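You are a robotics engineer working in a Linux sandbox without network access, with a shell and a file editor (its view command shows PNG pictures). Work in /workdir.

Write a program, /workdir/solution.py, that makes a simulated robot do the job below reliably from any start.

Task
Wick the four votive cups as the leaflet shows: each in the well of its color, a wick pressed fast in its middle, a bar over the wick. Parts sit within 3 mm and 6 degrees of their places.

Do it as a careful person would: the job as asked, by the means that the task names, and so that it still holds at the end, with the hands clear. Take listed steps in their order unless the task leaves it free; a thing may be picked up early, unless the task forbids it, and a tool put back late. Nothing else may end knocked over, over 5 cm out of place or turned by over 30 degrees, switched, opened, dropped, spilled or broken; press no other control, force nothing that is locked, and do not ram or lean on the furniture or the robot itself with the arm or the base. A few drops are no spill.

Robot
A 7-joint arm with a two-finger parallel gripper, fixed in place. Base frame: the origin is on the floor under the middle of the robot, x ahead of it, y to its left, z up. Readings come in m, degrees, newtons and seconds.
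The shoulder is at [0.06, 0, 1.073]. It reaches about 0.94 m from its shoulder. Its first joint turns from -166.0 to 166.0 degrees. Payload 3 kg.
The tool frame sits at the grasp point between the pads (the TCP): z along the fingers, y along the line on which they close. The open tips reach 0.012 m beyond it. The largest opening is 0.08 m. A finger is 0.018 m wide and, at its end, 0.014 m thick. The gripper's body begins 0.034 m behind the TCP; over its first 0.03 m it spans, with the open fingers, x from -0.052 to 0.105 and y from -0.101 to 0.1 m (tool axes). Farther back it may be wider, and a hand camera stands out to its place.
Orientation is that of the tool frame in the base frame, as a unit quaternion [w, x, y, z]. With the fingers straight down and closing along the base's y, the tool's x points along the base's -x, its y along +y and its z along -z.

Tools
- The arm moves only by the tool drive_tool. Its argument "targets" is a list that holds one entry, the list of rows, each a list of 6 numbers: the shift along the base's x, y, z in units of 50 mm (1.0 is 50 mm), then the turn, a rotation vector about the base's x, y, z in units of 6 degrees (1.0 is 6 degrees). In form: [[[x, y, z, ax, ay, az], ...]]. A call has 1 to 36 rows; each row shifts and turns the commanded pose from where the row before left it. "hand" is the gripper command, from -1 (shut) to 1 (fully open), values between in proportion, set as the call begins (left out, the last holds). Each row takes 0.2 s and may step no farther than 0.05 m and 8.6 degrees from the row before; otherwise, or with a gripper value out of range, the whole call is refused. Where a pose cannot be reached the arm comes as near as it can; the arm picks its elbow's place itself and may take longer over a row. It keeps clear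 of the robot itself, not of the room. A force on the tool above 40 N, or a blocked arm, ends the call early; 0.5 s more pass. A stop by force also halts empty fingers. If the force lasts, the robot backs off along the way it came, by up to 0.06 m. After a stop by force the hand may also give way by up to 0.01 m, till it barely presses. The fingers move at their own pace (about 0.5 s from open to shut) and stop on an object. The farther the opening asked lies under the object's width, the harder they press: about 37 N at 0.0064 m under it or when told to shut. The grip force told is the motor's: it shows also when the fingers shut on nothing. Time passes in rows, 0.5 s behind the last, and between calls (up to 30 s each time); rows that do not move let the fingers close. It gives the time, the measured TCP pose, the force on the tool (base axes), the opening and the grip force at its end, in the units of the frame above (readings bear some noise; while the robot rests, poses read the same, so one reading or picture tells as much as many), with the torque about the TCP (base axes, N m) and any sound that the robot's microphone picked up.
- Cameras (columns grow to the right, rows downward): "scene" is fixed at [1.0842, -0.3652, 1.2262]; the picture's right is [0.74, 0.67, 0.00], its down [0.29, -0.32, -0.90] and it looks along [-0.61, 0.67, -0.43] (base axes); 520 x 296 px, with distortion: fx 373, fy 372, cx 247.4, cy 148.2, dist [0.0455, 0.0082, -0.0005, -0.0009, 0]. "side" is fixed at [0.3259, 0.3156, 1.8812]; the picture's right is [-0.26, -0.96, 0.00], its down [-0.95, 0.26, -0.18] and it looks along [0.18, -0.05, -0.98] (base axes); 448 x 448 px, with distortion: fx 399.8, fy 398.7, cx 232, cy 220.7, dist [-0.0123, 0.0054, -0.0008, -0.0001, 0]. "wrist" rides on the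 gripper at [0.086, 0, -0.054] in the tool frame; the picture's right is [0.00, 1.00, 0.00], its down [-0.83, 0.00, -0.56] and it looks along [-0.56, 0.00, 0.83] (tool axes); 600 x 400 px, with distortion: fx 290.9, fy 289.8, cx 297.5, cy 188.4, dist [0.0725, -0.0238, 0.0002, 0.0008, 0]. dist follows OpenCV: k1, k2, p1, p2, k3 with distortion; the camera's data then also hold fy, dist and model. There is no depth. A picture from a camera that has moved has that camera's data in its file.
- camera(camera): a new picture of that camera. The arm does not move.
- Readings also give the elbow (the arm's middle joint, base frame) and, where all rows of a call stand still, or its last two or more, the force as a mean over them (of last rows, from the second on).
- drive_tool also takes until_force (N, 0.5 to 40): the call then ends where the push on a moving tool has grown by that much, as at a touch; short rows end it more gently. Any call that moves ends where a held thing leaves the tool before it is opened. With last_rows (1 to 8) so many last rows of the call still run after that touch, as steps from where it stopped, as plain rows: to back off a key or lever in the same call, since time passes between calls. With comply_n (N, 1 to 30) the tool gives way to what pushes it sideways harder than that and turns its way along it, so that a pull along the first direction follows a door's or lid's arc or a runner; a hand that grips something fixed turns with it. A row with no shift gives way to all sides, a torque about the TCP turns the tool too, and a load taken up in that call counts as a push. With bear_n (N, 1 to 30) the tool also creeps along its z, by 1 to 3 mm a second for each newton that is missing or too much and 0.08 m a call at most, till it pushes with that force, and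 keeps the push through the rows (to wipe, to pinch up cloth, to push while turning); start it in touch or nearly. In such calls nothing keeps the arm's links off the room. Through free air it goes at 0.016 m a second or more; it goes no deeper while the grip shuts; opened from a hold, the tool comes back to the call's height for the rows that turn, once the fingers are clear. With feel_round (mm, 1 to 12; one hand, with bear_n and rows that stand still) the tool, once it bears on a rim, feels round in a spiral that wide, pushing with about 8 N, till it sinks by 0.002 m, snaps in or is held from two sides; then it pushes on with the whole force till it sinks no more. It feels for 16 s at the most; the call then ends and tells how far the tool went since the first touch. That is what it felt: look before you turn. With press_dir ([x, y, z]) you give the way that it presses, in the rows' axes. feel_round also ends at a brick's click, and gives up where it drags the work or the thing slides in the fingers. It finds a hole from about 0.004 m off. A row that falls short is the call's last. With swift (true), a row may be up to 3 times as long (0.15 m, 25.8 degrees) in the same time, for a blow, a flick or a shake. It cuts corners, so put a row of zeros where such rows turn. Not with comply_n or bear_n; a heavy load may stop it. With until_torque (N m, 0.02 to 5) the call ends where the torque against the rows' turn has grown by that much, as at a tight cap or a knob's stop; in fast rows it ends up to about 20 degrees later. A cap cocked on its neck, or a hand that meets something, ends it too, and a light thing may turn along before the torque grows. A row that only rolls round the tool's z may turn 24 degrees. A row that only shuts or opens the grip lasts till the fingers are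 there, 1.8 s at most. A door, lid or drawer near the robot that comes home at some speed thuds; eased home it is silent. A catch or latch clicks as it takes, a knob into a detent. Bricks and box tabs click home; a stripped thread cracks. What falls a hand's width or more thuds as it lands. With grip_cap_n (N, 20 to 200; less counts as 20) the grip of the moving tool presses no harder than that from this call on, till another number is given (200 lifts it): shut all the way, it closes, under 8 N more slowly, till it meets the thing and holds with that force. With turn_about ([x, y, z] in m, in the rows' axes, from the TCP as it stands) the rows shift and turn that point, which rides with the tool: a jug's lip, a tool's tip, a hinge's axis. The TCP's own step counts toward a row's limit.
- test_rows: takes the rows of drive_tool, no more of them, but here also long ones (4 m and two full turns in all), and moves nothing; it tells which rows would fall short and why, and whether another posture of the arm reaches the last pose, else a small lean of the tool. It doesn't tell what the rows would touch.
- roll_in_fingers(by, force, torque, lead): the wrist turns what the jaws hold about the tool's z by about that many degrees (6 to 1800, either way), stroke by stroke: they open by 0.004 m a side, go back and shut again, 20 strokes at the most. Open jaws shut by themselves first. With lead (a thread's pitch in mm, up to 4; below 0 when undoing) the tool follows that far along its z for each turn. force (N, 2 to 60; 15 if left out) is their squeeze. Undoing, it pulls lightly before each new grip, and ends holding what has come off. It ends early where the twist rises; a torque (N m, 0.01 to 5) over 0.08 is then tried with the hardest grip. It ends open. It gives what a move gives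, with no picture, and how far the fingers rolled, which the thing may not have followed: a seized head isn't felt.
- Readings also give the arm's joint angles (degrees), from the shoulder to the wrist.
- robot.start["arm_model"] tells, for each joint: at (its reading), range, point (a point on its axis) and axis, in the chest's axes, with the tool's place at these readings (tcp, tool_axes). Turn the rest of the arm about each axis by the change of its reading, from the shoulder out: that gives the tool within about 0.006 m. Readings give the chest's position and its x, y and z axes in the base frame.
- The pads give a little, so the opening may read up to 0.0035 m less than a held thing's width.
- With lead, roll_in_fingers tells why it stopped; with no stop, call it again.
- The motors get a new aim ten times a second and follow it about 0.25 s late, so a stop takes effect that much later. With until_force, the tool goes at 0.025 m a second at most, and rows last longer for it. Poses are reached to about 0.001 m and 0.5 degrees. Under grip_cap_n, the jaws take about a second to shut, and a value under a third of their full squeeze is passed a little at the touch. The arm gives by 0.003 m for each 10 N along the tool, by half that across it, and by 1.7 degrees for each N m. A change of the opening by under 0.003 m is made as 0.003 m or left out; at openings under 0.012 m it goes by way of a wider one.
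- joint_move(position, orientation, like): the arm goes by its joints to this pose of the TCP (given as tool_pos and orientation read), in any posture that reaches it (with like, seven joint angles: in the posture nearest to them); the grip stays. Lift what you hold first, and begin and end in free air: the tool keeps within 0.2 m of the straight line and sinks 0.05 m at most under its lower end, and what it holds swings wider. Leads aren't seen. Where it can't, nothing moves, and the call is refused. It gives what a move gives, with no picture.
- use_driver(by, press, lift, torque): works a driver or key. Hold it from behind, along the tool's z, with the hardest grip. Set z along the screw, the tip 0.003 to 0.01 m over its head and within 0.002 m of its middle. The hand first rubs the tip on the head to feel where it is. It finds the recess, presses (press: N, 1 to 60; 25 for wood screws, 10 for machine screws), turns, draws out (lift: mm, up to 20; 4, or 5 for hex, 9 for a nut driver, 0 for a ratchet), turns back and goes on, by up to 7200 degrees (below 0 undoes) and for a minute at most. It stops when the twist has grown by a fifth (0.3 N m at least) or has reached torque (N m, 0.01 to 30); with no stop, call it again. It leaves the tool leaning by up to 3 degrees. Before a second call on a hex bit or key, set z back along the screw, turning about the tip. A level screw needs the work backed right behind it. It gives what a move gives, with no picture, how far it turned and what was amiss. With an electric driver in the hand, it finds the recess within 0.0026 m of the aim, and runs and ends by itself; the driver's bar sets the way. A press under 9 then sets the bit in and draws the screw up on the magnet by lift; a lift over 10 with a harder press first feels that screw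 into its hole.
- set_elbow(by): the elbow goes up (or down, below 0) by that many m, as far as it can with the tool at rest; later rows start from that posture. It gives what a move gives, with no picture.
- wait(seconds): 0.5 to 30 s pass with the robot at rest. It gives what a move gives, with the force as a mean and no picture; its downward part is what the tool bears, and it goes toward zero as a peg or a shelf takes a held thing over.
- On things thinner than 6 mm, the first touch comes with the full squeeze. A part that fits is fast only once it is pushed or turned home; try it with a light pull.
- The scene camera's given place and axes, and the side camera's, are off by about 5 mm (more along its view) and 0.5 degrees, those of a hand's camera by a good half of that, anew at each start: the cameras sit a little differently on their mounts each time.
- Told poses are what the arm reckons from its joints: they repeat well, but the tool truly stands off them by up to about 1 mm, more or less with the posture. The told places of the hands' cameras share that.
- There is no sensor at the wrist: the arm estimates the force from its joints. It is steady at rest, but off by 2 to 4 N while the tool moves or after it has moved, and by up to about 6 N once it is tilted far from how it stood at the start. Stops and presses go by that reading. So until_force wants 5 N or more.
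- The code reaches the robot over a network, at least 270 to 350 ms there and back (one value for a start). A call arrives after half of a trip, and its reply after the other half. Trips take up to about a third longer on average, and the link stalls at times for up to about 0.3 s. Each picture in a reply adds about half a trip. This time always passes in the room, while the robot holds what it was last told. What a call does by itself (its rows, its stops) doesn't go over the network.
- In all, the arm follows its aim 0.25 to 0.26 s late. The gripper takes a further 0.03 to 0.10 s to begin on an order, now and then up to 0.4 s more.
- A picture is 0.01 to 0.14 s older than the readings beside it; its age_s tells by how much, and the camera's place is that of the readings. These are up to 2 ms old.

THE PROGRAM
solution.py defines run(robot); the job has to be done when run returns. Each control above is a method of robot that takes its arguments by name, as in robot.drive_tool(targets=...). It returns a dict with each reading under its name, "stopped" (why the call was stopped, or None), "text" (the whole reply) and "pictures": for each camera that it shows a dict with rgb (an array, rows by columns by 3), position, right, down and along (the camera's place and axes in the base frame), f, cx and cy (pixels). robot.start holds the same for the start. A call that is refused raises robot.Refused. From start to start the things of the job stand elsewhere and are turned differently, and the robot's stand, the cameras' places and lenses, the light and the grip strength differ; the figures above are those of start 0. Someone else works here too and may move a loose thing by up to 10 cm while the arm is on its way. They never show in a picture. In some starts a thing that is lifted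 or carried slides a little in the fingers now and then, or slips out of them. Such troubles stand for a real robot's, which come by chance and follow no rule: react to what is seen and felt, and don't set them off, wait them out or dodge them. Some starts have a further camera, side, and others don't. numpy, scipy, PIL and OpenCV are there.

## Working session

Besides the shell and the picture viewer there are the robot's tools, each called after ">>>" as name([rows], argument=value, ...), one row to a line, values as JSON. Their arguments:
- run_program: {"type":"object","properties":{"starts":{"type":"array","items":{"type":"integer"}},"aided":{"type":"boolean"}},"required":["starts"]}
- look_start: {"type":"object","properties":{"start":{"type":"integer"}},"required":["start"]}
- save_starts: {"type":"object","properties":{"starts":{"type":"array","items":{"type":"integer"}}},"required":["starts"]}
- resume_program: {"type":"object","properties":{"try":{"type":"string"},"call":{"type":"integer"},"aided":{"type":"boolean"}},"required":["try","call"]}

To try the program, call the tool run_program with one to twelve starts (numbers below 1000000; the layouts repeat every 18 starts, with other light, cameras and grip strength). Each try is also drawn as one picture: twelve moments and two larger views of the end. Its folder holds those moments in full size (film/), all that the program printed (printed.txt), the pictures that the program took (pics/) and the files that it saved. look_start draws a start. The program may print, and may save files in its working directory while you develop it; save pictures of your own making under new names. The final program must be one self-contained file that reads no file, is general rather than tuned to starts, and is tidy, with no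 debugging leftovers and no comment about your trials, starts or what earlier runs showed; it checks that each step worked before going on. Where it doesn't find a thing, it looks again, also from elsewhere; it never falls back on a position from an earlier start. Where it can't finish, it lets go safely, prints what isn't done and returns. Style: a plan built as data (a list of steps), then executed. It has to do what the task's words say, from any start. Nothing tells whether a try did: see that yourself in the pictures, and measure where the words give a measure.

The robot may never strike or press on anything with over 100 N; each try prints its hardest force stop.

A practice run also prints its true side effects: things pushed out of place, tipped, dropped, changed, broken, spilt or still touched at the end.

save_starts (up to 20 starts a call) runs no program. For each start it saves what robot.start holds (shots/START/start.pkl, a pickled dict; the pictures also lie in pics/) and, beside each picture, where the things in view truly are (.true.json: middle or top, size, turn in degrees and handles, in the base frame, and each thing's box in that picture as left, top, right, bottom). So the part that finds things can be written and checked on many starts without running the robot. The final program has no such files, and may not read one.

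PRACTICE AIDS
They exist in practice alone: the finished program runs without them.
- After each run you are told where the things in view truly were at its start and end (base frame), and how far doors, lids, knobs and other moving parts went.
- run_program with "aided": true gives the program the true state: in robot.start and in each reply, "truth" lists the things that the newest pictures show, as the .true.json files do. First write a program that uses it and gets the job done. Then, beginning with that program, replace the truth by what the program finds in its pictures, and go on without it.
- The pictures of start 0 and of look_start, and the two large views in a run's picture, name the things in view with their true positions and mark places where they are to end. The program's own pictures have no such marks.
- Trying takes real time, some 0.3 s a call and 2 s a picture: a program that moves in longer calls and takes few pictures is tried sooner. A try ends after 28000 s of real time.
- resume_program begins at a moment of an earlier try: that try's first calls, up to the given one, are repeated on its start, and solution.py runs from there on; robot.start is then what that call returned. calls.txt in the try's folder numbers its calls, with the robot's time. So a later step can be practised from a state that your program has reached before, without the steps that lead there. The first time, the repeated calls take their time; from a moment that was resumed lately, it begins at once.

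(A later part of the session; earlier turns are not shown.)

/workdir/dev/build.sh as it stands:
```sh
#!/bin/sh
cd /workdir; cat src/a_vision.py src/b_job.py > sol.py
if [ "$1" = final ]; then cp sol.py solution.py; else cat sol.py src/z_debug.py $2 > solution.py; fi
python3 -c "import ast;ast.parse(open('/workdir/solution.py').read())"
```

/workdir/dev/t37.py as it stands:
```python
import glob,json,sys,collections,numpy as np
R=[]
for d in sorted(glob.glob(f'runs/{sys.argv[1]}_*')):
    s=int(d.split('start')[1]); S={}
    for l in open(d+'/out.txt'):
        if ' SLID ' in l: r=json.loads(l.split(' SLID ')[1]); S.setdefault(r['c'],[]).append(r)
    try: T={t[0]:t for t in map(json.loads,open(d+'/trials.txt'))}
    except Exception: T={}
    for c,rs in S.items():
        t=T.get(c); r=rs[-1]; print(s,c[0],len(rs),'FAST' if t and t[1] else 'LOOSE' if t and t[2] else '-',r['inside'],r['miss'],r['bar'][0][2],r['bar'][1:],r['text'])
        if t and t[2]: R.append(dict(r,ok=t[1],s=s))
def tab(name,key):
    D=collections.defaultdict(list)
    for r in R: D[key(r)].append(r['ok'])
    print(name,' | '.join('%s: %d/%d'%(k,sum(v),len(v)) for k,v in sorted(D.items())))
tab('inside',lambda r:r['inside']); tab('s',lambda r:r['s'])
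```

>>> run_program(starts=[313,323,342,343,344,345,346,347,348,349,350,351], aided=true)

```text
start 313: the program ran to its end; ended at 1052 s after 605 calls; force stops 0; side effects: vt wick1 on the floor; vt bar1 on the floor; vt cup green on the floor; vt wick2 on the floor; vt bar2 on the floor; vt wick3 on the floor; picture: runs/064_start313/film.png
truly, at the start (base frame, m): pouring plate middle [0.511, 0.427, 0.75], turned -45.0 degrees; white votive cup middle [0.393, 0.386, 0.766], turned -175.0 degrees; votive wick middle [0.703, 0.414, 0.777], turned -35.0 degrees; centering bar middle [0.681, 0.462, 0.747], turned -117.0 degrees; green votive cup middle [0.547, 0.564, 0.766], turned -4.0 degrees; votive wick middle [0.697, 0.285, 0.777], turned -52.0 degrees; centering bar middle [0.635, 0.204, 0.747], turned -75.0 degrees; blue votive cup middle [0.434, 0.716, 0.766], turned -163.0 degrees; votive wick middle [0.721, 0.335, 0.777], turned -59.0 degrees; centering bar middle [0.658, 0.088, 0.747], turned -101.0 degrees; red votive cup middle [0.164, 0.624, 0.766], turned 100.0 degrees; votive wick middle [0.707, 0.222, 0.777], turned -13.0 degrees; centering bar middle [0.756, 0.136, 0.747], turned 46.0 degrees
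truly, at the end (base frame, m): pouring plate middle [0.511, 0.427, 0.75], turned -45.0 degrees; white votive cup middle [-10.66, -5.992, -59.994], turned 152.0 degrees; votive wick middle [0.607, -0.337, 0.008], turned -69.0 degrees; centering bar middle [0.43, -0.294, 0.007], turned 141.0 degrees; green votive cup middle [0.247, -0.705, 0.028], turned 83.0 degrees; votive wick middle [0.274, -0.537, 0.005], turned -140.0 degrees; centering bar middle [0.515, -0.096, 0.007], turned -124.0 degrees; blue votive cup middle [-13.492, -3.16, -59.997], turned 153.0 degrees; votive wick middle [0.103, -0.349, 0.005], turned 102.0 degrees; centering bar middle [0.246, -0.243, 0.008], turned 60.0 degrees; red votive cup middle [-14.908, -1.745, -59.995], turned 121.0 degrees; votive wick middle [0.359, -0.358, 0.039], turned 93.0 degrees; centering bar middle [0.581, -0.346, 0.008], turned -80.0 degrees
truly, parts that move: blue mailer right inner wall turns from 90 (shut) to 0 (open) degrees: 0 at the start, 0 to 0 on the way, 0 at the end
All four cups are wicked.

start 323: the program ran to its end; ended at 1055 s after 591 calls; force stops 0; side effects: vt cup white on the floor; vt wick1 on the floor; vt bar1 on the floor; vt wick2 on the floor; vt bar2 on the floor; vt cup blue on the floor; picture: runs/064_start323/film.png
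truly, at the start (base frame, m): pouring plate middle [0.188, 0.715, 0.75], turned -5.0 degrees; white votive cup middle [0.026, 0.554, 0.766], turned -26.0 degrees; votive wick middle [0.344, 0.601, 0.777], turned 6.0 degrees; centering bar middle [0.325, 0.501, 0.747], turned -173.0 degrees; green votive cup middle [0.166, 0.536, 0.766], turned -82.0 degrees; votive wick middle [0.398, 0.744, 0.777], turned -20.0 degrees; centering bar middle [0.466, 0.584, 0.747], turned 122.0 degrees; blue votive cup middle [-0.067, 0.758, 0.766], turned -103.0 degrees; votive wick middle [0.444, 0.764, 0.777], turned 19.0 degrees; centering bar middle [0.472, 0.478, 0.747], turned 100.0 degrees; red votive cup middle [-0.2, 0.47, 0.766], turned -63.0 degrees; votive wick middle [0.489, 0.736, 0.777], turned -83.0 degrees; centering bar middle [0.532, 0.548, 0.747], turned 88.0 degrees
truly, at the end (base frame, m): pouring plate middle [0.187, 0.715, 0.75], turned -5.0 degrees; white votive cup middle [1.055, -0.155, 0.027], turned 21.0 degrees; votive wick middle [1.061, -0.171, 0.027], turned -159.0 degrees; centering bar middle [0.378, -0.298, 0.008], turned 143.0 degrees; green votive cup middle [-5.205, -11.825, -59.997], turned -9.0 degrees; votive wick middle [0.456, 0.064, 0.007], turned 55.0 degrees; centering bar middle [0.956, -0.268, 0.007], turned -50.0 degrees; blue votive cup middle [0.7, -0.127, 0.028], turned 25.0 degrees; votive wick middle [0.621, -0.13, 0.005], turned -85.0 degrees; centering bar middle [0.326, 0.143, 0.008], turned 53.0 degrees; red votive cup middle [0.571, -0.311, 0.028], turned 20.0 degrees; votive wick middle [0.904, -0.365, 0.005], turned -71.0 degrees; centering bar middle [1.049, -0.794, 0.107], turned 10.0 degrees
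truly, parts that move: blue mailer right inner wall turns from 90 (shut) to 0 (open) degrees: 0 at the start, 0 to 0 on the way, 0 at the end
All four cups are wicked.

start 342: the program ran to its end; ended at 949 s after 584 calls; force stops 0; side effects: vt wick1 on the floor; vt bar1 on the floor; vt wick2 on the floor; vt bar2 on the floor; vt cup blue on the floor; vt cup red broken; picture: runs/064_start342/film.png
truly, at the start (base frame, m): pouring plate middle [0.602, 0.407, 0.75], turned 94.0 degrees; white votive cup middle [0.293, 0.68, 0.766], turned 23.0 degrees; votive wick middle [0.762, 0.277, 0.777], turned -44.0 degrees; centering bar middle [0.657, 0.154, 0.747], turned 17.0 degrees; green votive cup middle [0.422, 0.274, 0.766], turned -146.0 degrees; votive wick middle [0.798, 0.257, 0.777], turned -55.0 degrees; centering bar middle [0.862, 0.343, 0.747], turned 164.0 degrees; blue votive cup middle [0.44, 0.625, 0.766], turned -111.0 degrees; votive wick middle [0.838, 0.134, 0.777], turned -11.0 degrees; centering bar middle [0.725, 0.007, 0.747], turned 51.0 degrees; red votive cup middle [0.284, 0.474, 0.766], turned -29.0 degrees; votive wick middle [0.801, 0.091, 0.777], turned -57.0 degrees; centering bar middle [0.689, 0.107, 0.747], turned 54.0 degrees
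truly, at the end (base frame, m): pouring plate middle [0.602, 0.407, 0.75], turned 94.0 degrees; white votive cup middle [0.599, 0.276, 0.778], turned -44.0 degrees; votive wick middle [0.431, -0.308, 0.022], turned -8.0 degrees; centering bar middle [0.098, -0.371, 0.007], turned 69.0 degrees; green votive cup middle [0.593, 0.363, 0.778], turned 178.0 degrees; votive wick middle [0.224, -0.452, 0.005], turned 96.0 degrees; centering bar middle [0.444, -0.295, 0.028], turned -56.0 degrees; blue votive cup middle [0.176, -0.672, 0.028], turned 9.0 degrees; votive wick middle [0.599, 0.276, 0.795], turned 3.0 degrees; centering bar middle [0.599, 0.276, 0.806], turned 3.0 degrees; red votive cup middle [-14.871, -1.784, -59.99], turned -35.0 degrees; votive wick middle [0.593, 0.362, 0.796], turned -56.0 degrees; centering bar middle [0.593, 0.363, 0.806], turned 4.0 degrees
truly, parts that move: blue mailer right inner wall turns from 90 (shut) to 0 (open) degrees: 0 at the start, 0 to 0 on the way, 0 at the end
All four cups are wicked.
judge the plate is not to be seen

start 343: the program ran to its end; ended at 1058 s after 609 calls; force stops 0; side effects: vt cup white on the floor; vt wick1 on the floor; vt bar1 on the floor; vt cup green on the floor; vt wick2 on the floor; vt bar2 on the floor; picture: runs/064_start343/film.png
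truly, at the start (base frame, m): pouring plate middle [0.224, 0.479, 0.75], turned -130.0 degrees; white votive cup middle [0.128, 0.672, 0.766], turned -86.0 degrees; votive wick middle [0.578, 0.399, 0.777], turned -22.0 degrees; centering bar middle [0.453, 0.48, 0.747], turned -45.0 degrees; green votive cup middle [0.154, 0.803, 0.766], turned -5.0 degrees; votive wick middle [0.625, 0.368, 0.777], turned -28.0 degrees; centering bar middle [0.722, 0.366, 0.747], turned 42.0 degrees; blue votive cup middle [-0.039, 0.611, 0.766], turned -92.0 degrees; votive wick middle [0.593, 0.172, 0.777], turned -70.0 degrees; centering bar middle [0.425, 0.089, 0.747], turned 67.0 degrees; red votive cup middle [0.072, 0.534, 0.766], turned -33.0 degrees; votive wick middle [0.518, 0.182, 0.777], turned -34.0 degrees; centering bar middle [0.446, 0.202, 0.747], turned 10.0 degrees
truly, at the end (base frame, m): pouring plate middle [0.223, 0.479, 0.75], turned -130.0 degrees; white votive cup middle [0.216, -0.165, 0.027], turned 136.0 degrees; votive wick middle [0.784, 0.073, 0.005], turned 88.0 degrees; centering bar middle [0.994, -0.405, 0.007], turned -137.0 degrees; green votive cup middle [-0.033, -1.103, 0.028], turned -133.0 degrees; votive wick middle [0.561, 0.214, 0.005], turned -167.0 degrees; centering bar middle [0.699, -0.724, 0.008], turned 20.0 degrees; blue votive cup middle [-13.716, -3.157, -59.995], turned -134.0 degrees; votive wick middle [0.914, -0.812, 0.005], turned 58.0 degrees; centering bar middle [0.626, 0.104, 0.007], turned 142.0 degrees; red votive cup middle [0.642, -0.011, 0.028], turned 98.0 degrees; votive wick middle [0.204, -0.178, 0.027], turned 136.0 degrees; centering bar middle [0.699, -0.605, 0.008], turned -77.0 degrees
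truly, parts that move: blue mailer right inner wall turns from 90 (shut) to 0 (open) degrees: 0 at the start, 0 to 0 on the way, 0 at the end
blue cup: the cup does not go into its well
blue cup: the cup does not sit right in the fingers
blue cup: the cup does not sit right in the fingers
wick in the blue cup: the wick slipped out of the fingers
All four cups are wicked.

start 344: the program ran to its end; ended at 867 s after 517 calls; force stops 0; side effects: vt cup white on the floor; vt wick1 on the floor; vt bar1 on the floor; vt cup green on the floor; vt wick2 on the floor; vt bar2 on the floor; picture: runs/064_start344/film.png
truly, at the start (base frame, m): pouring plate middle [0.31, 0.586, 0.75], turned -139.0 degrees; white votive cup middle [0.185, 0.658, 0.766], turned -85.0 degrees; votive wick middle [0.48, 0.448, 0.777], turned 171.0 degrees; centering bar middle [0.407, 0.47, 0.747], turned 150.0 degrees; green votive cup middle [0.11, 0.576, 0.766], turned 19.0 degrees; votive wick middle [0.541, 0.441, 0.777], turned 87.0 degrees; centering bar middle [0.617, 0.508, 0.747], turned -142.0 degrees; blue votive cup middle [0.028, 0.644, 0.766], turned 163.0 degrees; votive wick middle [0.721, 0.342, 0.777], turned -60.0 degrees; centering bar middle [0.67, 0.463, 0.747], turned -103.0 degrees; red votive cup middle [0.109, 0.736, 0.766], turned 79.0 degrees; votive wick middle [0.693, 0.29, 0.777], turned -7.0 degrees; centering bar middle [0.518, 0.128, 0.747], turned 28.0 degrees
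truly, at the end (base frame, m): pouring plate middle [0.31, 0.586, 0.75], turned -139.0 degrees; white votive cup middle [0.48, -0.224, 0.026], turned -96.0 degrees; votive wick middle [0.499, -0.271, 0.029], turned 110.0 degrees; centering bar middle [0.621, -0.186, 0.007], turned 168.0 degrees; green votive cup middle [0.371, -0.444, 0.028], turned -91.0 degrees; votive wick middle [0.479, -0.224, 0.043], turned 129.0 degrees; centering bar middle [0.11, -0.498, 0.007], turned 45.0 degrees; blue votive cup middle [-13.642, -3.086, -59.995], turned 167.0 degrees; votive wick middle [0.346, -0.303, 0.005], turned -25.0 degrees; centering bar middle [0.198, -0.534, 0.008], turned 60.0 degrees; red votive cup middle [0.442, -0.183, 0.028], turned -55.0 degrees; votive wick middle [0.796, -0.252, 0.005], turned -114.0 degrees; centering bar middle [0.752, 0.241, 0.008], turned 21.0 degrees
truly, parts that move: blue mailer right inner wall turns from 90 (shut) to 0 (open) degrees: 0 at the start, 0 to 0 on the way, 0 at the end
All four cups are wicked.

start 345: the program ran to its end; ended at 978 s after 576 calls; force stops 0; side effects: vt cup white on the floor; vt wick1 on the floor; vt bar1 on the floor; vt cup green on the floor; vt wick2 on the floor; vt bar2 on the floor; picture: runs/064_start345/film.png
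truly, at the start (base frame, m): pouring plate middle [0.444, 0.598, 0.75], turned 124.0 degrees; white votive cup middle [0.101, 0.637, 0.766], turned -91.0 degrees; votive wick middle [0.569, 0.375, 0.777], turned 154.0 degrees; centering bar middle [0.429, 0.342, 0.747], turned -171.0 degrees; green votive cup middle [0.254, 0.508, 0.766], turned -152.0 degrees; votive wick middle [0.694, 0.447, 0.777], turned -36.0 degrees; centering bar middle [0.666, 0.337, 0.747], turned -168.0 degrees; blue votive cup middle [0.228, 0.752, 0.766], turned -94.0 degrees; votive wick middle [0.741, 0.241, 0.777], turned -167.0 degrees; centering bar middle [0.66, 0.198, 0.747], turned -142.0 degrees; red votive cup middle [0.356, 0.409, 0.766], turned -79.0 degrees; votive wick middle [0.815, 0.212, 0.777], turned -158.0 degrees; centering bar middle [0.793, 0.305, 0.747], turned 82.0 degrees
truly, at the end (base frame, m): pouring plate middle [0.444, 0.598, 0.75], turned 124.0 degrees; white votive cup middle [2.205, 0.082, 0.028], turned -154.0 degrees; votive wick middle [-0.14, -0.928, 0.005], turned -147.0 degrees; centering bar middle [0.434, -0.478, 0.008], turned 23.0 degrees; green votive cup middle [0.039, -1.092, 0.027], turned -124.0 degrees; votive wick middle [0.292, -0.346, 0.005], turned 174.0 degrees; centering bar middle [0.682, -0.713, 0.007], turned -138.0 degrees; blue votive cup middle [0.455, -0.217, 0.026], turned -89.0 degrees; votive wick middle [0.425, -0.553, 0.005], turned 179.0 degrees; centering bar middle [-0.097, -0.902, 0.008], turned -179.0 degrees; red votive cup middle [0.741, -0.344, 0.028], turned -40.0 degrees; votive wick middle [0.536, -0.128, 0.008], turned 86.0 degrees; centering bar middle [0.507, -0.127, 0.008], turned 99.0 degrees
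truly, parts that move: blue mailer right inner wall turns from 90 (shut) to 0 (open) degrees: 0 at the start, 0 to 0 on the way, 0 at the end
All four cups are wicked.

start 346: the program ran to its end; ended at 984 s after 573 calls; force stops 0; side effects: vt cup white on the floor; vt wick1 on the floor; vt bar1 on the floor; vt cup green on the floor; vt wick2 on the floor; vt bar2 on the floor; picture: runs/064_start346/film.png
truly, at the start (base frame, m): pouring plate middle [0.012, 0.654, 0.75], turned 1.0 degrees; white votive cup middle [-0.153, 0.51, 0.766], turned 112.0 degrees; votive wick middle [0.274, 0.728, 0.777], turned 17.0 degrees; centering bar middle [0.361, 0.532, 0.747], turned 109.0 degrees; green votive cup middle [0.261, 0.593, 0.766], turned -113.0 degrees; votive wick middle [0.299, 0.528, 0.777], turned -14.0 degrees; centering bar middle [0.389, 0.724, 0.747], turned 25.0 degrees; blue votive cup middle [-0.056, 0.419, 0.766], turned 61.0 degrees; votive wick middle [0.439, 0.579, 0.777], turned 26.0 degrees; centering bar middle [0.433, 0.412, 0.747], turned 128.0 degrees; red votive cup middle [0.1, 0.507, 0.766], turned -19.0 degrees; votive wick middle [0.534, 0.517, 0.777], turned 75.0 degrees; centering bar middle [0.543, 0.405, 0.747], turned 93.0 degrees
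truly, at the end (base frame, m): pouring plate middle [0.012, 0.654, 0.75], turned 1.0 degrees; white votive cup middle [1.374, -0.055, 0.028], turned -163.0 degrees; votive wick middle [0.919, 0.125, 0.027], turned -146.0 degrees; centering bar middle [0.873, -0.317, 0.007], turned -13.0 degrees; green votive cup middle [0.91, 0.14, 0.027], turned -146.0 degrees; votive wick middle [0.932, -0.419, 0.005], turned -50.0 degrees; centering bar middle [0.402, 0.197, 0.01], turned -152.0 degrees; blue votive cup middle [-7.217, -11.874, -59.997], turned 33.0 degrees; votive wick middle [0.405, 0.184, 0.033], turned -31.0 degrees; centering bar middle [0.095, 0.659, 0.768], turned 94.0 degrees; red votive cup middle [0.141, 0.667, 0.778], turned -18.0 degrees; votive wick middle [0.141, 0.668, 0.795], turned 91.0 degrees; centering bar middle [0.457, -0.301, 0.008], turned -172.0 degrees
truly, parts that move: blue mailer right inner wall turns from 90 (shut) to 0 (open) degrees: 0 at the start, 0 to 0 on the way, 0 at the end
bar on the blue cup: the bar slipped out of the fingers
bar on the red cup: there is no bar that the hand can get at
bar on the red cup: there is no bar that the hand can get at
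bar on the red cup: there is no bar that the hand can get at
bar on the red cup: there is no bar that the hand can get at
bar on the red cup: there is no bar that the hand can get at
bar on the red cup: there is no bar that the hand can get at
Not done: bar on the red cup, last look at the red cup

start 347: the program ran to its end; ended at 1035 s after 654 calls; force stops 0; side effects: vt cup white on the floor; vt wick1 on the floor; vt bar1 on the floor; vt wick2 on the floor; vt bar2 on the floor; vt wick3 on the floor; picture: runs/064_start347/film.png
truly, at the start (base frame, m): pouring plate middle [0.165, 0.588, 0.75], turned -165.0 degrees; white votive cup middle [-0.24, 0.633, 0.766], turned 113.0 degrees; votive wick middle [0.309, 0.722, 0.777], turned -15.0 degrees; centering bar middle [0.415, 0.501, 0.747], turned 90.0 degrees; green votive cup middle [-0.125, 0.729, 0.766], turned -5.0 degrees; votive wick middle [0.408, 0.68, 0.777], turned 7.0 degrees; centering bar middle [0.473, 0.764, 0.747], turned -55.0 degrees; blue votive cup middle [-0.301, 0.519, 0.766], turned 59.0 degrees; votive wick middle [0.408, 0.642, 0.777], turned -3.0 degrees; centering bar middle [0.468, 0.554, 0.747], turned -66.0 degrees; red votive cup middle [-0.085, 0.543, 0.766], turned -170.0 degrees; votive wick middle [0.456, 0.656, 0.777], turned -35.0 degrees; centering bar middle [0.518, 0.459, 0.747], turned 110.0 degrees
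truly, at the end (base frame, m): pouring plate middle [0.165, 0.588, 0.75], turned -165.0 degrees; white votive cup middle [0.399, -0.384, 0.028], turned 72.0 degrees; votive wick middle [0.861, -0.655, 0.005], turned -156.0 degrees; centering bar middle [0.493, 0.093, 0.007], turned 132.0 degrees; green votive cup middle [-5.208, -11.823, -59.995], turned 6.0 degrees; votive wick middle [0.451, 0.156, 0.005], turned -45.0 degrees; centering bar middle [0.652, -0.224, 0.008], turned -157.0 degrees; blue votive cup middle [-7.203, -11.839, -59.975], turned 33.0 degrees; votive wick middle [0.597, -0.048, 0.027], turned -105.0 degrees; centering bar middle [0.443, 0.097, 0.007], turned 136.0 degrees; red votive cup middle [0.58, -0.043, 0.028], turned 75.0 degrees; votive wick middle [0.563, 0.226, 0.005], turned 141.0 degrees; centering bar middle [0.527, -0.329, 0.007], turned -147.0 degrees
truly, parts that move: blue mailer right inner wall turns from 90 (shut) to 0 (open) degrees: 0 at the start, 0 to 0 on the way, 0 at the end
All four cups are wicked.

start 348: the program ran to its end; ended at 966 s after 539 calls; force stops 0; side effects: vt wick1 on the floor; vt bar1 on the floor; vt cup green on the floor; vt wick2 on the floor; vt bar2 on the floor; vt cup blue on the floor; picture: runs/064_start348/film.png
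truly, at the start (base frame, m): pouring plate middle [0.263, 0.59, 0.75], turned 83.0 degrees; white votive cup middle [-0.205, 0.556, 0.766], turned -34.0 degrees; votive wick middle [0.433, 0.571, 0.777], turned -24.0 degrees; centering bar middle [0.118, 0.645, 0.747], turned -75.0 degrees; green votive cup middle [-0.121, 0.665, 0.766], turned -124.0 degrees; votive wick middle [0.381, 0.567, 0.777], turned -9.0 degrees; centering bar middle [0.437, 0.503, 0.747], turned 90.0 degrees; blue votive cup middle [-0.089, 0.494, 0.766], turned 103.0 degrees; votive wick middle [0.401, 0.728, 0.777], turned -13.0 degrees; centering bar middle [0.438, 0.63, 0.747], turned 12.0 degrees; red votive cup middle [0.007, 0.52, 0.766], turned -14.0 degrees; votive wick middle [0.453, 0.674, 0.777], turned 20.0 degrees; centering bar middle [0.549, 0.481, 0.747], turned 44.0 degrees
truly, at the end (base frame, m): pouring plate middle [0.263, 0.59, 0.75], turned 83.0 degrees; white votive cup middle [0.235, 0.463, 0.778], turned -160.0 degrees; votive wick middle [0.267, -0.502, 0.005], turned -179.0 degrees; centering bar middle [0.617, 0.543, 0.007], turned 52.0 degrees; green votive cup middle [0.157, -0.399, 0.032], turned 22.0 degrees; votive wick middle [0.907, -0.795, 0.005], turned 78.0 degrees; centering bar middle [0.305, -0.428, 0.008], turned 110.0 degrees; blue votive cup middle [0.815, 0.19, 0.028], turned -139.0 degrees; votive wick middle [0.666, -0.815, 0.005], turned 109.0 degrees; centering bar middle [1.02, -0.389, 0.007], turned -144.0 degrees; red votive cup middle [0.404, -0.275, 0.026], turned -162.0 degrees; votive wick middle [0.236, 0.463, 0.795], turned -66.0 degrees; centering bar middle [0.236, 0.463, 0.806], turned -4.0 degrees
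truly, parts that move: blue mailer right inner wall turns from 90 (shut) to 0 (open) degrees: 0 at the start, 0 to 0 on the way, 0 at the end
All four cups are wicked.

start 349: the program ran to its end; ended at 992 s after 586 calls; force stops 0; side effects: vt cup white on the floor; vt wick1 on the floor; vt bar1 on the floor; vt wick2 on the floor; vt bar2 on the floor; vt cup blue on the floor; picture: runs/064_start349/film.png
truly, at the start (base frame, m): pouring plate middle [0.511, 0.427, 0.75], turned -45.0 degrees; white votive cup middle [0.393, 0.386, 0.766], turned -175.0 degrees; votive wick middle [0.703, 0.414, 0.777], turned -35.0 degrees; centering bar middle [0.681, 0.462, 0.747], turned -117.0 degrees; green votive cup middle [0.546, 0.564, 0.766], turned -4.0 degrees; votive wick middle [0.697, 0.285, 0.777], turned -52.0 degrees; centering bar middle [0.635, 0.204, 0.747], turned -75.0 degrees; blue votive cup middle [0.434, 0.716, 0.766], turned -163.0 degrees; votive wick middle [0.721, 0.335, 0.777], turned -59.0 degrees; centering bar middle [0.658, 0.088, 0.747], turned -101.0 degrees; red votive cup middle [0.163, 0.624, 0.766], turned 100.0 degrees; votive wick middle [0.707, 0.222, 0.777], turned -13.0 degrees; centering bar middle [0.756, 0.136, 0.747], turned 46.0 degrees
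truly, at the end (base frame, m): pouring plate middle [0.51, 0.427, 0.75], turned -45.0 degrees; white votive cup middle [0.176, -0.64, 0.026], turned -147.0 degrees; votive wick middle [0.458, -0.252, 0.031], turned -59.0 degrees; centering bar middle [0.464, -0.238, 0.027], turned -22.0 degrees; green votive cup middle [-12.077, -4.575, -59.995], turned 157.0 degrees; votive wick middle [0.414, -0.431, 0.008], turned -174.0 degrees; centering bar middle [0.387, -0.348, 0.016], turned -1.0 degrees; blue votive cup middle [0.428, -0.39, 0.029], turned 178.0 degrees; votive wick middle [0.197, -0.349, 0.005], turned -83.0 degrees; centering bar middle [0.48, -0.292, 0.019], turned -99.0 degrees; red votive cup middle [0.451, -0.267, 0.035], turned 162.0 degrees; votive wick middle [0.465, -0.294, 0.017], turned 82.0 degrees; centering bar middle [0.449, -0.579, 0.007], turned -125.0 degrees
truly, parts that move: blue mailer right inner wall turns from 90 (shut) to 0 (open) degrees: 0 at the start, 0 to 0 on the way, 0 at the end
All four cups are wicked.

start 350: the program ran to its end; ended at 935 s after 545 calls; force stops 0; side effects: vt cup white on the floor; vt bar1 on the floor; vt wick2 on the floor; vt bar2 on the floor; vt cup blue on the floor; vt wick3 on the floor; picture: runs/064_start350/film.png
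truly, at the start (base frame, m): pouring plate middle [0.07, 0.605, 0.75], turned 32.0 degrees; white votive cup middle [-0.237, 0.749, 0.766], turned 43.0 degrees; votive wick middle [0.256, 0.78, 0.777], turned -15.0 degrees; centering bar middle [0.282, 0.592, 0.747], turned 105.0 degrees; green votive cup middle [-0.187, 0.563, 0.766], turned -122.0 degrees; votive wick middle [0.312, 0.759, 0.777], turned -26.0 degrees; centering bar middle [0.319, 0.481, 0.747], turned 119.0 degrees; blue votive cup middle [-0.305, 0.489, 0.766], turned 6.0 degrees; votive wick middle [0.389, 0.803, 0.777], turned -4.0 degrees; centering bar middle [0.366, 0.565, 0.747], turned -38.0 degrees; red votive cup middle [-0.272, 0.654, 0.766], turned 6.0 degrees; votive wick middle [0.365, 0.705, 0.777], turned -20.0 degrees; centering bar middle [0.463, 0.595, 0.747], turned -104.0 degrees
truly, at the end (base frame, m): pouring plate middle [0.069, 0.605, 0.75], turned 32.0 degrees; white votive cup middle [0.432, -0.3, 0.027], turned -35.0 degrees; votive wick middle [0.457, -0.431, 0.103], turned 51.0 degrees; centering bar middle [0.978, -0.183, 0.007], turned -129.0 degrees; green votive cup middle [-5.311, -11.825, -59.989], turned -124.0 degrees; votive wick middle [0.14, 1.067, 0.005], turned 60.0 degrees; centering bar middle [0.468, 0.138, 0.009], turned 106.0 degrees; blue votive cup middle [0.58, -0.416, 0.027], turned -109.0 degrees; votive wick middle [0.936, -0.816, 0.005], turned -96.0 degrees; centering bar middle [0.597, -0.459, 0.007], turned -7.0 degrees; red votive cup middle [0.547, -0.047, 0.034], turned 103.0 degrees; votive wick middle [0.418, -0.319, 0.007], turned -17.0 degrees; centering bar middle [0.257, -0.271, 0.008], turned -146.0 degrees
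truly, parts that move: blue mailer right inner wall turns from 90 (shut) to 0 (open) degrees: 0 at the start, 0 to 0 on the way, 0 at the end
All four cups are wicked.

start 351: the program ran to its end; ended at 1237 s after 678 calls; force stops 0; side effects: vt wick1 on the floor; vt bar1 on the floor; vt cup green on the floor; vt wick2 on the floor; vt bar2 on the floor; vt cup blue on the floor; picture: runs/064_start351/film.png
truly, at the start (base frame, m): pouring plate middle [0.341, 0.551, 0.75], turned -161.0 degrees; white votive cup middle [0.154, 0.75, 0.766], turned -28.0 degrees; votive wick middle [0.504, 0.486, 0.777], turned -151.0 degrees; centering bar middle [0.376, 0.355, 0.747], turned 65.0 degrees; green votive cup middle [0.094, 0.622, 0.766], turned 23.0 degrees; votive wick middle [0.515, 0.337, 0.777], turned -25.0 degrees; centering bar middle [0.435, 0.27, 0.747], turned 16.0 degrees; blue votive cup middle [0.034, 0.758, 0.766], turned 179.0 degrees; votive wick middle [0.572, 0.466, 0.777], turned -63.0 degrees; centering bar middle [0.635, 0.51, 0.747], turned -13.0 degrees; red votive cup middle [0.289, 0.768, 0.766], turned -89.0 degrees; votive wick middle [0.545, 0.304, 0.777], turned 144.0 degrees; centering bar middle [0.5, 0.245, 0.747], turned -162.0 degrees
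truly, at the end (base frame, m): pouring plate middle [0.341, 0.551, 0.75], turned -161.0 degrees; white votive cup middle [-10.884, -5.844, -59.996], turned -17.0 degrees; votive wick middle [0.185, -0.494, 0.005], turned -95.0 degrees; centering bar middle [0.452, 0.097, 0.008], turned 126.0 degrees; green votive cup middle [1.811, 0.215, 0.028], turned 27.0 degrees; votive wick middle [0.457, -0.231, 0.01], turned -34.0 degrees; centering bar middle [0.186, -0.597, 0.008], turned -149.0 degrees; blue votive cup middle [0.417, -0.432, 0.028], turned 168.0 degrees; votive wick middle [0.419, 0.087, 0.008], turned 108.0 degrees; centering bar middle [0.441, -0.255, 0.008], turned -36.0 degrees; red votive cup middle [-15.127, -1.601, -59.995], turned -27.0 degrees; votive wick middle [0.237, -1.33, 0.005], turned -36.0 degrees; centering bar middle [0.335, -0.871, 0.007], turned -4.0 degrees
truly, parts that move: blue mailer right inner wall turns from 90 (shut) to 0 (open) degrees: 0 at the start, 0 to 0 on the way, 0 at the end; blue mailer right wall top turns from 90 (shut) to 0 (open) degrees: 0 at the start, 0 to 0 on the way, 0 at the end
bar on the green cup: the bar slipped out of the fingers
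bar on the red cup: the bar slipped out of the fingers
bar on the red cup: the bar slipped out of the fingers
All four cups are wicked.
```

```bash
cd /workdir; sh dev/build.sh final; python3 dev/t37.py 064 | grep -v FAST; python3 dev/t37.py 064 | grep -c FAST; grep -l FAULT runs/064_*/out.txt; grep -n "slipped\|can get at" runs/064_start346/out.txt | head; cat src/z_debug.py | head -70
```

```text
342 g 1 - plain [-0.01, 0.22] 0.806 [0, -0.1] []
inside plain: 44/44
s 313: 4/4 | 323: 4/4 | 342: 2/2 | 343: 4/4 | 344: 4/4 | 345: 4/4 | 346: 3/3 | 347: 4/4 | 348: 3/3 | 349: 4/4 | 350: 4/4 | 351: 4/4
46
309: 611.7 #371 PRINT bar on the blue cup: the bar slipped out of the fingers
388: 791.3 #478 PRINT bar on the red cup: there is no bar that the hand can get at
392: 802.4 #485 PRINT bar on the red cup: there is no bar that the hand can get at
396: 815.3 #492 PRINT bar on the red cup: there is no bar that the hand can get at
400: 828.3 #499 PRINT bar on the red cup: there is no bar that the hand can get at
404: 841.2 #506 PRINT bar on the red cup: there is no bar that the hand can get at
408: 853.0 #513 PRINT bar on the red cup: there is no bar that the hand can get at


# ---- dev logging
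import functools as _ft, json as _json, time as _time, traceback as _tb
np.set_printoptions(precision=4,suppress=True,linewidth=200)
_f=open('out.txt','w'); _S={'t':0,'n':0,'truth':None,'d':0}; _L=[]; _A=[]
def _log(*a): _f.write('%6.1f #%d '%(_S['t'],_S['n'])+'  '*_S['d']+' '.join(map(str,a))+'\n'); _f.flush()
_print=print
def print(*a): _log('PRINT',*a); _print(*a)
def _s(x):
    if isinstance(x,Part): return f'<{x.kind} {x.colour or ""} {np.round(x.pose[:4],4)} l{x.pose[4]:.0f} p{x.pose[5]:.0f} s{x.score:.2f} m{x.misses}{"?"*x.doubtful}>'
    if isinstance(x,Grip): return f'<g {x.turned}{x.skew:+} t{x.tilt}{x.tipping:+} h{x.hold} w{x.width}>'
    if isinstance(x,np.ndarray): return str(np.round(x,4)) if x.size<10 else 'arr'
    if isinstance(x,(tuple,list)): return '('+','.join(map(_s,x))+')' if len(x)<8 else 'list'
    if isinstance(x,(float,np.floating)): return '%.4f'%x
    return str(x) if isinstance(x,(str,int,bool,np.bool_,type(None))) else ''
def _wrap(cls,name,enter=False):
    f=getattr(cls,name)
    @_ft.wraps(f)
    def g(self,*a,**k):
        if enter: _log('>',name,*map(_s,a))
        _S['d']+=enter
        try: r=f(self,*a,**k)
        finally: _S['d']-=enter
        if not enter or r is not None: _log('<' if enter else '=',name,*(() if enter else map(_s,a)),'->',_s(r))
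        return r
    setattr(cls,name,g)
for _n in('survey','seat_cup','fix_wick','lay_bar','search','find_plate_again','set_down','approach','check_seat','make_fast','line_up','wick_offset'): _wrap(Job,_n,True)
for _n in('pick_up','free_spot'): _wrap(Job,_n)
_wrap(Arm,'regroup'); _wrap(Arm,'feel_in')
for _st in PLAN: _st.action=getattr(Job,_st.action.__name__)
def _near(kind,p):
    ts=[t for t in _S['truth'] or [] if kind.split()[-1].replace('rim','cup') in t['name']]
    if not ts: return ''
    t=min(ts,key=lambda t:apart(t['centre'],p)); z=t['foot_top_z'][kind!='wick']
    return 'err %s tilt %s'%(np.round((p[:3]-[*t['centre'][:2],z])*1000,1),t['tilt'])
_measure=measure
def measure(kind,view,guess,spread,*a):
    p,q=_measure(kind,view,guess,spread,*a); guess=np.atleast_2d(guess)[0]; view=np.atleast_1d(view)[0]
    if not _S.get('quiet'): _log('m',kind,'q%.2f'%q,'d',np.round((p-guess)*[1e3,1e3,1e3,1,1,1],1),'tool',np.round((p[:3]-view.tool)@view.tool_axes*1000,1) if apart(p,view.tool)<0.05 else '',_near(kind,p))
    return p,q
_cal=calibrate
def calibrate(v,p):
    r=_cal(v,p); _log('calibrate',len(v),_s(r)); _json.dump(r[0].tolist(),open('mount.json','w')); return r
_ts=Job.take_stock
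def _take(self,view):
    b=set(map(id,self.loose)); old=list(self.loose); _ts(self,view)
    new=[p for p in self.loose if id(p) not in b]; gone=[p for p in old if p not in self.loose]
    if new or gone: _log('stock +',*map(_s,new),'-',*map(_s,gone))
Job.take_stock=_take
_ex=Job.examine; _rec=recognise
def recognise(kind,views,*a):
    _S['quiet']=1; t=_time.process_time(); p,q=_rec(kind,views,*a); _S['quiet']=0; m=Part(kind,p).middle
    ts=[t for t in _S['truth'] or [] if kind in t['name']]; tr=min(ts,key=lambda t:apart(t['centre'],m)) if ts else None
    _log('recognise',_s(Part(kind,p,q)),'mid',_s(m),'truth',tr and (tr['centre'],tr['tilt']),'cpu %.1f'%(_time.process_time()-t)); return p,q
def _examine(self,part):
    _log('examine',_s(part)); _ex(self,part)
Job.examine=_examine
_bo=Job.break_off
def _bo2(self):
    import sys
    if not isinstance(sys.exc_info()[1],Setback): _log('FAULT',_tb.format_exc()); _print('FAULT')
    _bo(self)
Job.break_off=_bo2
class _Late(BaseException): pass
_CAP=[1700]
class _R:
    def __init__(s,r): s.r=r; s.start=r.start; s.Refused=r.Refused; s.last=r.start
    def __getattr__(s,n):
        def f(**k):
```

```bash
cd /workdir && sed -n 300,335p runs/064_start346/out.txt | cut -c1-260; echo ...; sed -n 378,394p runs/064_start346/out.txt | cut -c1-260; ls runs/064_start346; ls runs/064_start346/pics | tail -150 | head -100 | tr '\n' ' '; grep -n "" runs/064_start346/calls.txt | sed -n '364,374p;466,480p' | cut -c1-200
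```

```text
 591.6 #360     m bar q0.97 d [ 0.1 -0.1  0.1 -0.1  0.   0. ] tool [-0.7  1.   5.7] err [ 0.8 -1.   0.1] tilt 0
 591.6 #360   < approach -> True
 595.2 #362   = pick_up <bar  [  0.4338   0.411    0.754  127.7652] l0 p0 s0.93 m0> <g 0+0 t0+0 h(0, 0, 0.0055) w0.016> -> True
 603.4 #365   m plate q0.86 d [-0.   0.1 -0.2  0.   0.   0. ] tool [ 12.8  42.8 125.2] err [-0.1 -0.6 -0.2] tilt 0
 605.5 #366   STOP stopped in row 4: the held thing left the tool; the commanded pose is now the measured one ['stopped in row 4: the held thing left the tool; the commanded pose is now the measured one'] [0.0952, 0.6663, 0.8726] [-0.4, -1.5, 0.5] 0.0 [100.2, 
 608.1 #369   > wick_offset blue (,)
 608.1 #369     m rim q0.95 d [ 0.1 -0.7 -0.1  0.  -0.1 -0. ] tool [ 0.9 40.7 68.7] err [ 0.9 -0.7 -0.1] tilt 0
 608.1 #369     m rim q0.91 d [ 0.1 -0.8 -0.1  0.  -0.1  0. ] tool [  1.  -39.9  68.6] err [ 0.9 -0.8 -0.1] tilt 0
 608.1 #369   < wick_offset -> [0.0004 0.0001 0.    ]
 611.7 #371 PRINT bar on the blue cup: the bar slipped out of the fingers
 615.2 #373 > lay_bar blue
 615.2 #373   > search ((bar,None)) [0.0544 0.6662 0.8579]
 618.3 #375     examine <bar  [ 0.0548  0.666   0.813  90.7525] l0 p0 s1.00 m0>
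 628.1 #381     recognise <bar  [ 0.0544  0.6729  0.753  89.109 ] l180 p-18 s0.51 m0> mid [0.0543 0.6707 0.7597] truth ([0.095, 0.659, 0.768], 90) cpu 1.4
 628.1 #381     examine <bar  [ 0.1078  0.662   0.748  96.    ] l90 p0 s0.85 m0>
 638.4 #387     recognise <bar  [ 0.1031  0.6591  0.7683 93.9951] l90 p0 s0.96 m0> mid [0.0961 0.6587 0.7683] truth ([0.095, 0.659, 0.768], 90) cpu 2.4
 638.4 #387   > approach <bar  [ 0.3892  0.7236  0.754  24.    ] l0 p0 s0.96 m0> <g 0+50 t18+0 h(0, 0, 0.0055) w0.016>
 648.4 #389     m bar q0.99 d [ 0.1 -0.  -0.   0.9  0.   0. ] tool [  3.   -0.4 104.4] err [ 0.4 -1.2 -0. ] tilt 0
 651.2 #391     m bar q0.94 d [ 0.1  0.2  0.1 -0.1  0.   0. ] tool [ 1.6  0.5 39.5] err [ 0.5 -1.   0.1] tilt 0
 656.5 #394     m bar q0.94 d [-0.4 -0.3  0.1  0.   0.   0. ] tool [2.6 0.  5.6] err [ 0.1 -1.2  0.1] tilt 0
 656.5 #394   < approach -> True
 660.1 #396   = pick_up <bar  [ 0.3891  0.7228  0.754  24.8611] l0 p0 s0.96 m0> <g 0+50 t18+0 h(0, 0, 0.0055) w0.016> -> True
 660.1 #396   > set_down
 660.1 #396     = free_spot -> ([ 0.4358  0.5787  0.7595 16.344  18.    ],<bar  [ 0.4358  0.5787  0.754  16.344 ] l0 p0 s0.90 m0>)
 674.6 #400   > approach <bar  [ 0.4358  0.5787  0.754  16.344 ] l0 p0 s0.90 m0> <g 0+0 t0+0 h(0, 0, 0.0055) w0.016>
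 678.4 #402     m bar q0.99 d [-0.  -0.1 -0.  -0.9  0.   0. ] tool [ -0.6  -1.  105.2] err [ 0.4  0.  -0. ] tilt 0
 681.4 #404     m bar q0.95 d [ 0.3  0.1 -0.  -0.   0.   0. ] tool [ 0.5  0.4 40.4] err [ 0.7  0.1 -0. ] tilt 0
 686.6 #407     m bar q0.98 d [-0.3 -0.1  0.2 -0.1  0.   0. ] tool [ 0.6 -0.6  5.4] err [ 0.4 -0.   0.2] tilt 0
 686.6 #407   < approach -> True
 690.5 #409   = pick_up <bar  [ 0.4374  0.579   0.754  17.0707] l0 p0 s0.92 m0> <g 0+0 t0+0 h(0, 0, 0.0055) w0.016> -> True
 690.5 #409   > fix_wick blue
 690.5 #409     > make_fast blue (1,1)
 690.5 #409       > set_down
 690.5 #409         = free_spot -> ([ 0.4358  0.5787  0.7595 17.1697  0.    ],<bar  [ 0.4358  0.5787  0.754  17.1697] l0 p0 s0.90 m0>)
 703.3 #415       m plate q0.88 d [ 0.3 -0.1 -0.1 -0.   0.   0. ] tool [ 12.5  43.  125.4] err [ 0.2 -0.7 -0.3] tilt 0
 708.2 #419       > wick_offset blue (,)
...
 781.8 #471   SLID {"c": "blue", "inside": "plain", "n": 471, "miss": [0.07, -0.47], "bar": [[0.054, 0.666, 0.806], 0, -0.7], "text": []}
 784.4 #472   > check_seat bar blue
 786.5 #474     m plate q0.87 d [-0.1 -0.1  0.   0.   0.   0. ] tool [ 13.   43.2 125.5] err [ 0.2 -0.6 -0.3] tilt 0
 791.3 #478     m bar q0.94 d [-0.6 -0.7  0.4 -0.5  0.2  0.1] tool [ 0.9 41.  59.7] err [ 0.5 -0.7  0.4] tilt 0
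 791.3 #478   < check_seat -> (,)
 791.3 #478   > wick_offset blue (,)
 791.3 #478     m rim q0.97 d [ 0.  -0.5  0.   0.  -0.  -0.1] tool [ 0.8 40.4 69.1] err [ 0.1 -0.5  0. ] tilt 0
 791.3 #478     m rim q0.93 d [ 0.1 -0.9  0.1  0.   0.  -0. ] tool [  0.8 -40.5  67.5] err [ 0.2 -0.9  0.1] tilt 0
 791.3 #478   < wick_offset -> [ 0.     -0.0003  0.    ]
 791.3 #478 > lay_bar red
 791.3 #478 PRINT bar on the red cup: there is no bar that the hand can get at
 794.5 #479 > lay_bar red
 794.5 #479   examine <bar  [ 0.1031  0.6591  0.7683 93.9951] l90 p0 s0.90 m0?>
 802.4 #485   recognise <bar  [ 0.1029  0.659   0.7681 93.9469] l90 p0 s0.95 m0> mid [0.0959 0.6585 0.7681] truth ([0.095, 0.659, 0.768], 90) cpu 2.1
 802.4 #485 PRINT bar on the red cup: there is no bar that the hand can get at
 808.5 #486 > lay_bar red
 808.5 #486   examine <bar  [ 0.1029  0.659   0.7681 93.9469] l90 p0 s0.90 m0?>
aim.json
calls.txt
film
film.png
log.json
mount.json
out.txt
pics
printed.txt
solution.py
trials.txt
409_wrist.json 409_wrist.png 411_wrist.json 411_wrist.png 413_wrist.json 413_wrist.png 419_wrist.json 419_wrist.png 422_wrist.json 422_wrist.png 424_wrist.json 424_wrist.png 426_wrist.json 426_wrist.png 428_wrist.json 428_wrist.png 430_wrist.json 430_wrist.png 432_wrist.json 432_wrist.png 434_wrist.json 434_wrist.png 436_wrist.json 436_wrist.png 440_wrist.json 440_wrist.png 448_wrist.json 448_wrist.png 450_wrist.json 450_wrist.png 453_wrist.json 453_wrist.png 462_wrist.json 462_wrist.png 464_wrist.json 464_wrist.png 466_wrist.json 466_wrist.png 468_wrist.json 468_wrist.png 471_wrist.json 471_wrist.png 473_wrist.json 473_wrist.png 474_wrist.json 474_wrist.png 476_wrist.json 476_wrist.png 478_wrist.json 478_wrist.png 480_wrist.json 480_wrist.png 482_wrist.json 482_wrist.png 484_wrist.json 484_wrist.png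 491_wrist.json 491_wrist.png 495_wrist.json 495_wrist.png 497_wrist.json 497_wrist.png 500_wrist.json 500_wrist.png 505_wrist.json 505_wrist.png 507_wrist.json 507_wrist.png 510_wrist.json 510_wrist.png 513_wrist.json 513_wrist.png 515_wrist.json 515_wrist.png 517_wrist.json 517_wrist.png 520_wrist.json 520_wrist.png 523_wrist.json 523_wrist.png 525_wrist.json 525_wrist.png 527_wrist.json 527_wrist.png 530_wrist.json 530_wrist.png 532_wrist.json 532_wrist.png 534_wrist.json 534_wrist.png 538_wrist.json 538_wrist.png 540_wrist.json 540_wrist.png 542_wrist.json 542_wrist.png 545_wrist.json 545_wrist.png 547_wrist.json 547_wrist.png 364:364 603.4 s drive_tool
365:365 603.7 s camera
366:366 605.5 s drive_tool
367:367 605.8 s camera
368:368 608.1 s drive_tool
369:369 608.4 s camera
370:370 610.1 s drive_tool
371:371 611.7 s drive_tool
372:372 613.4 s drive_tool
373:373 615.2 s drive_tool
374:374 618.3 s drive_tool
466:466 776.1 s camera
467:467 777.7 s drive_tool
468:468 778.0 s camera
469:469 779.9 s drive_tool
470:470 781.8 s drive_tool
471:471 782.1 s camera
472:472 784.4 s drive_tool
473:473 786.5 s drive_tool
474:474 786.8 s camera
475:475 788.7 s drive_tool
476:476 789.0 s camera
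477:477 791.3 s drive_tool
478:478 791.6 s camera
479:479 794.5 s drive_tool
480:480 797.5 s drive_tool
```

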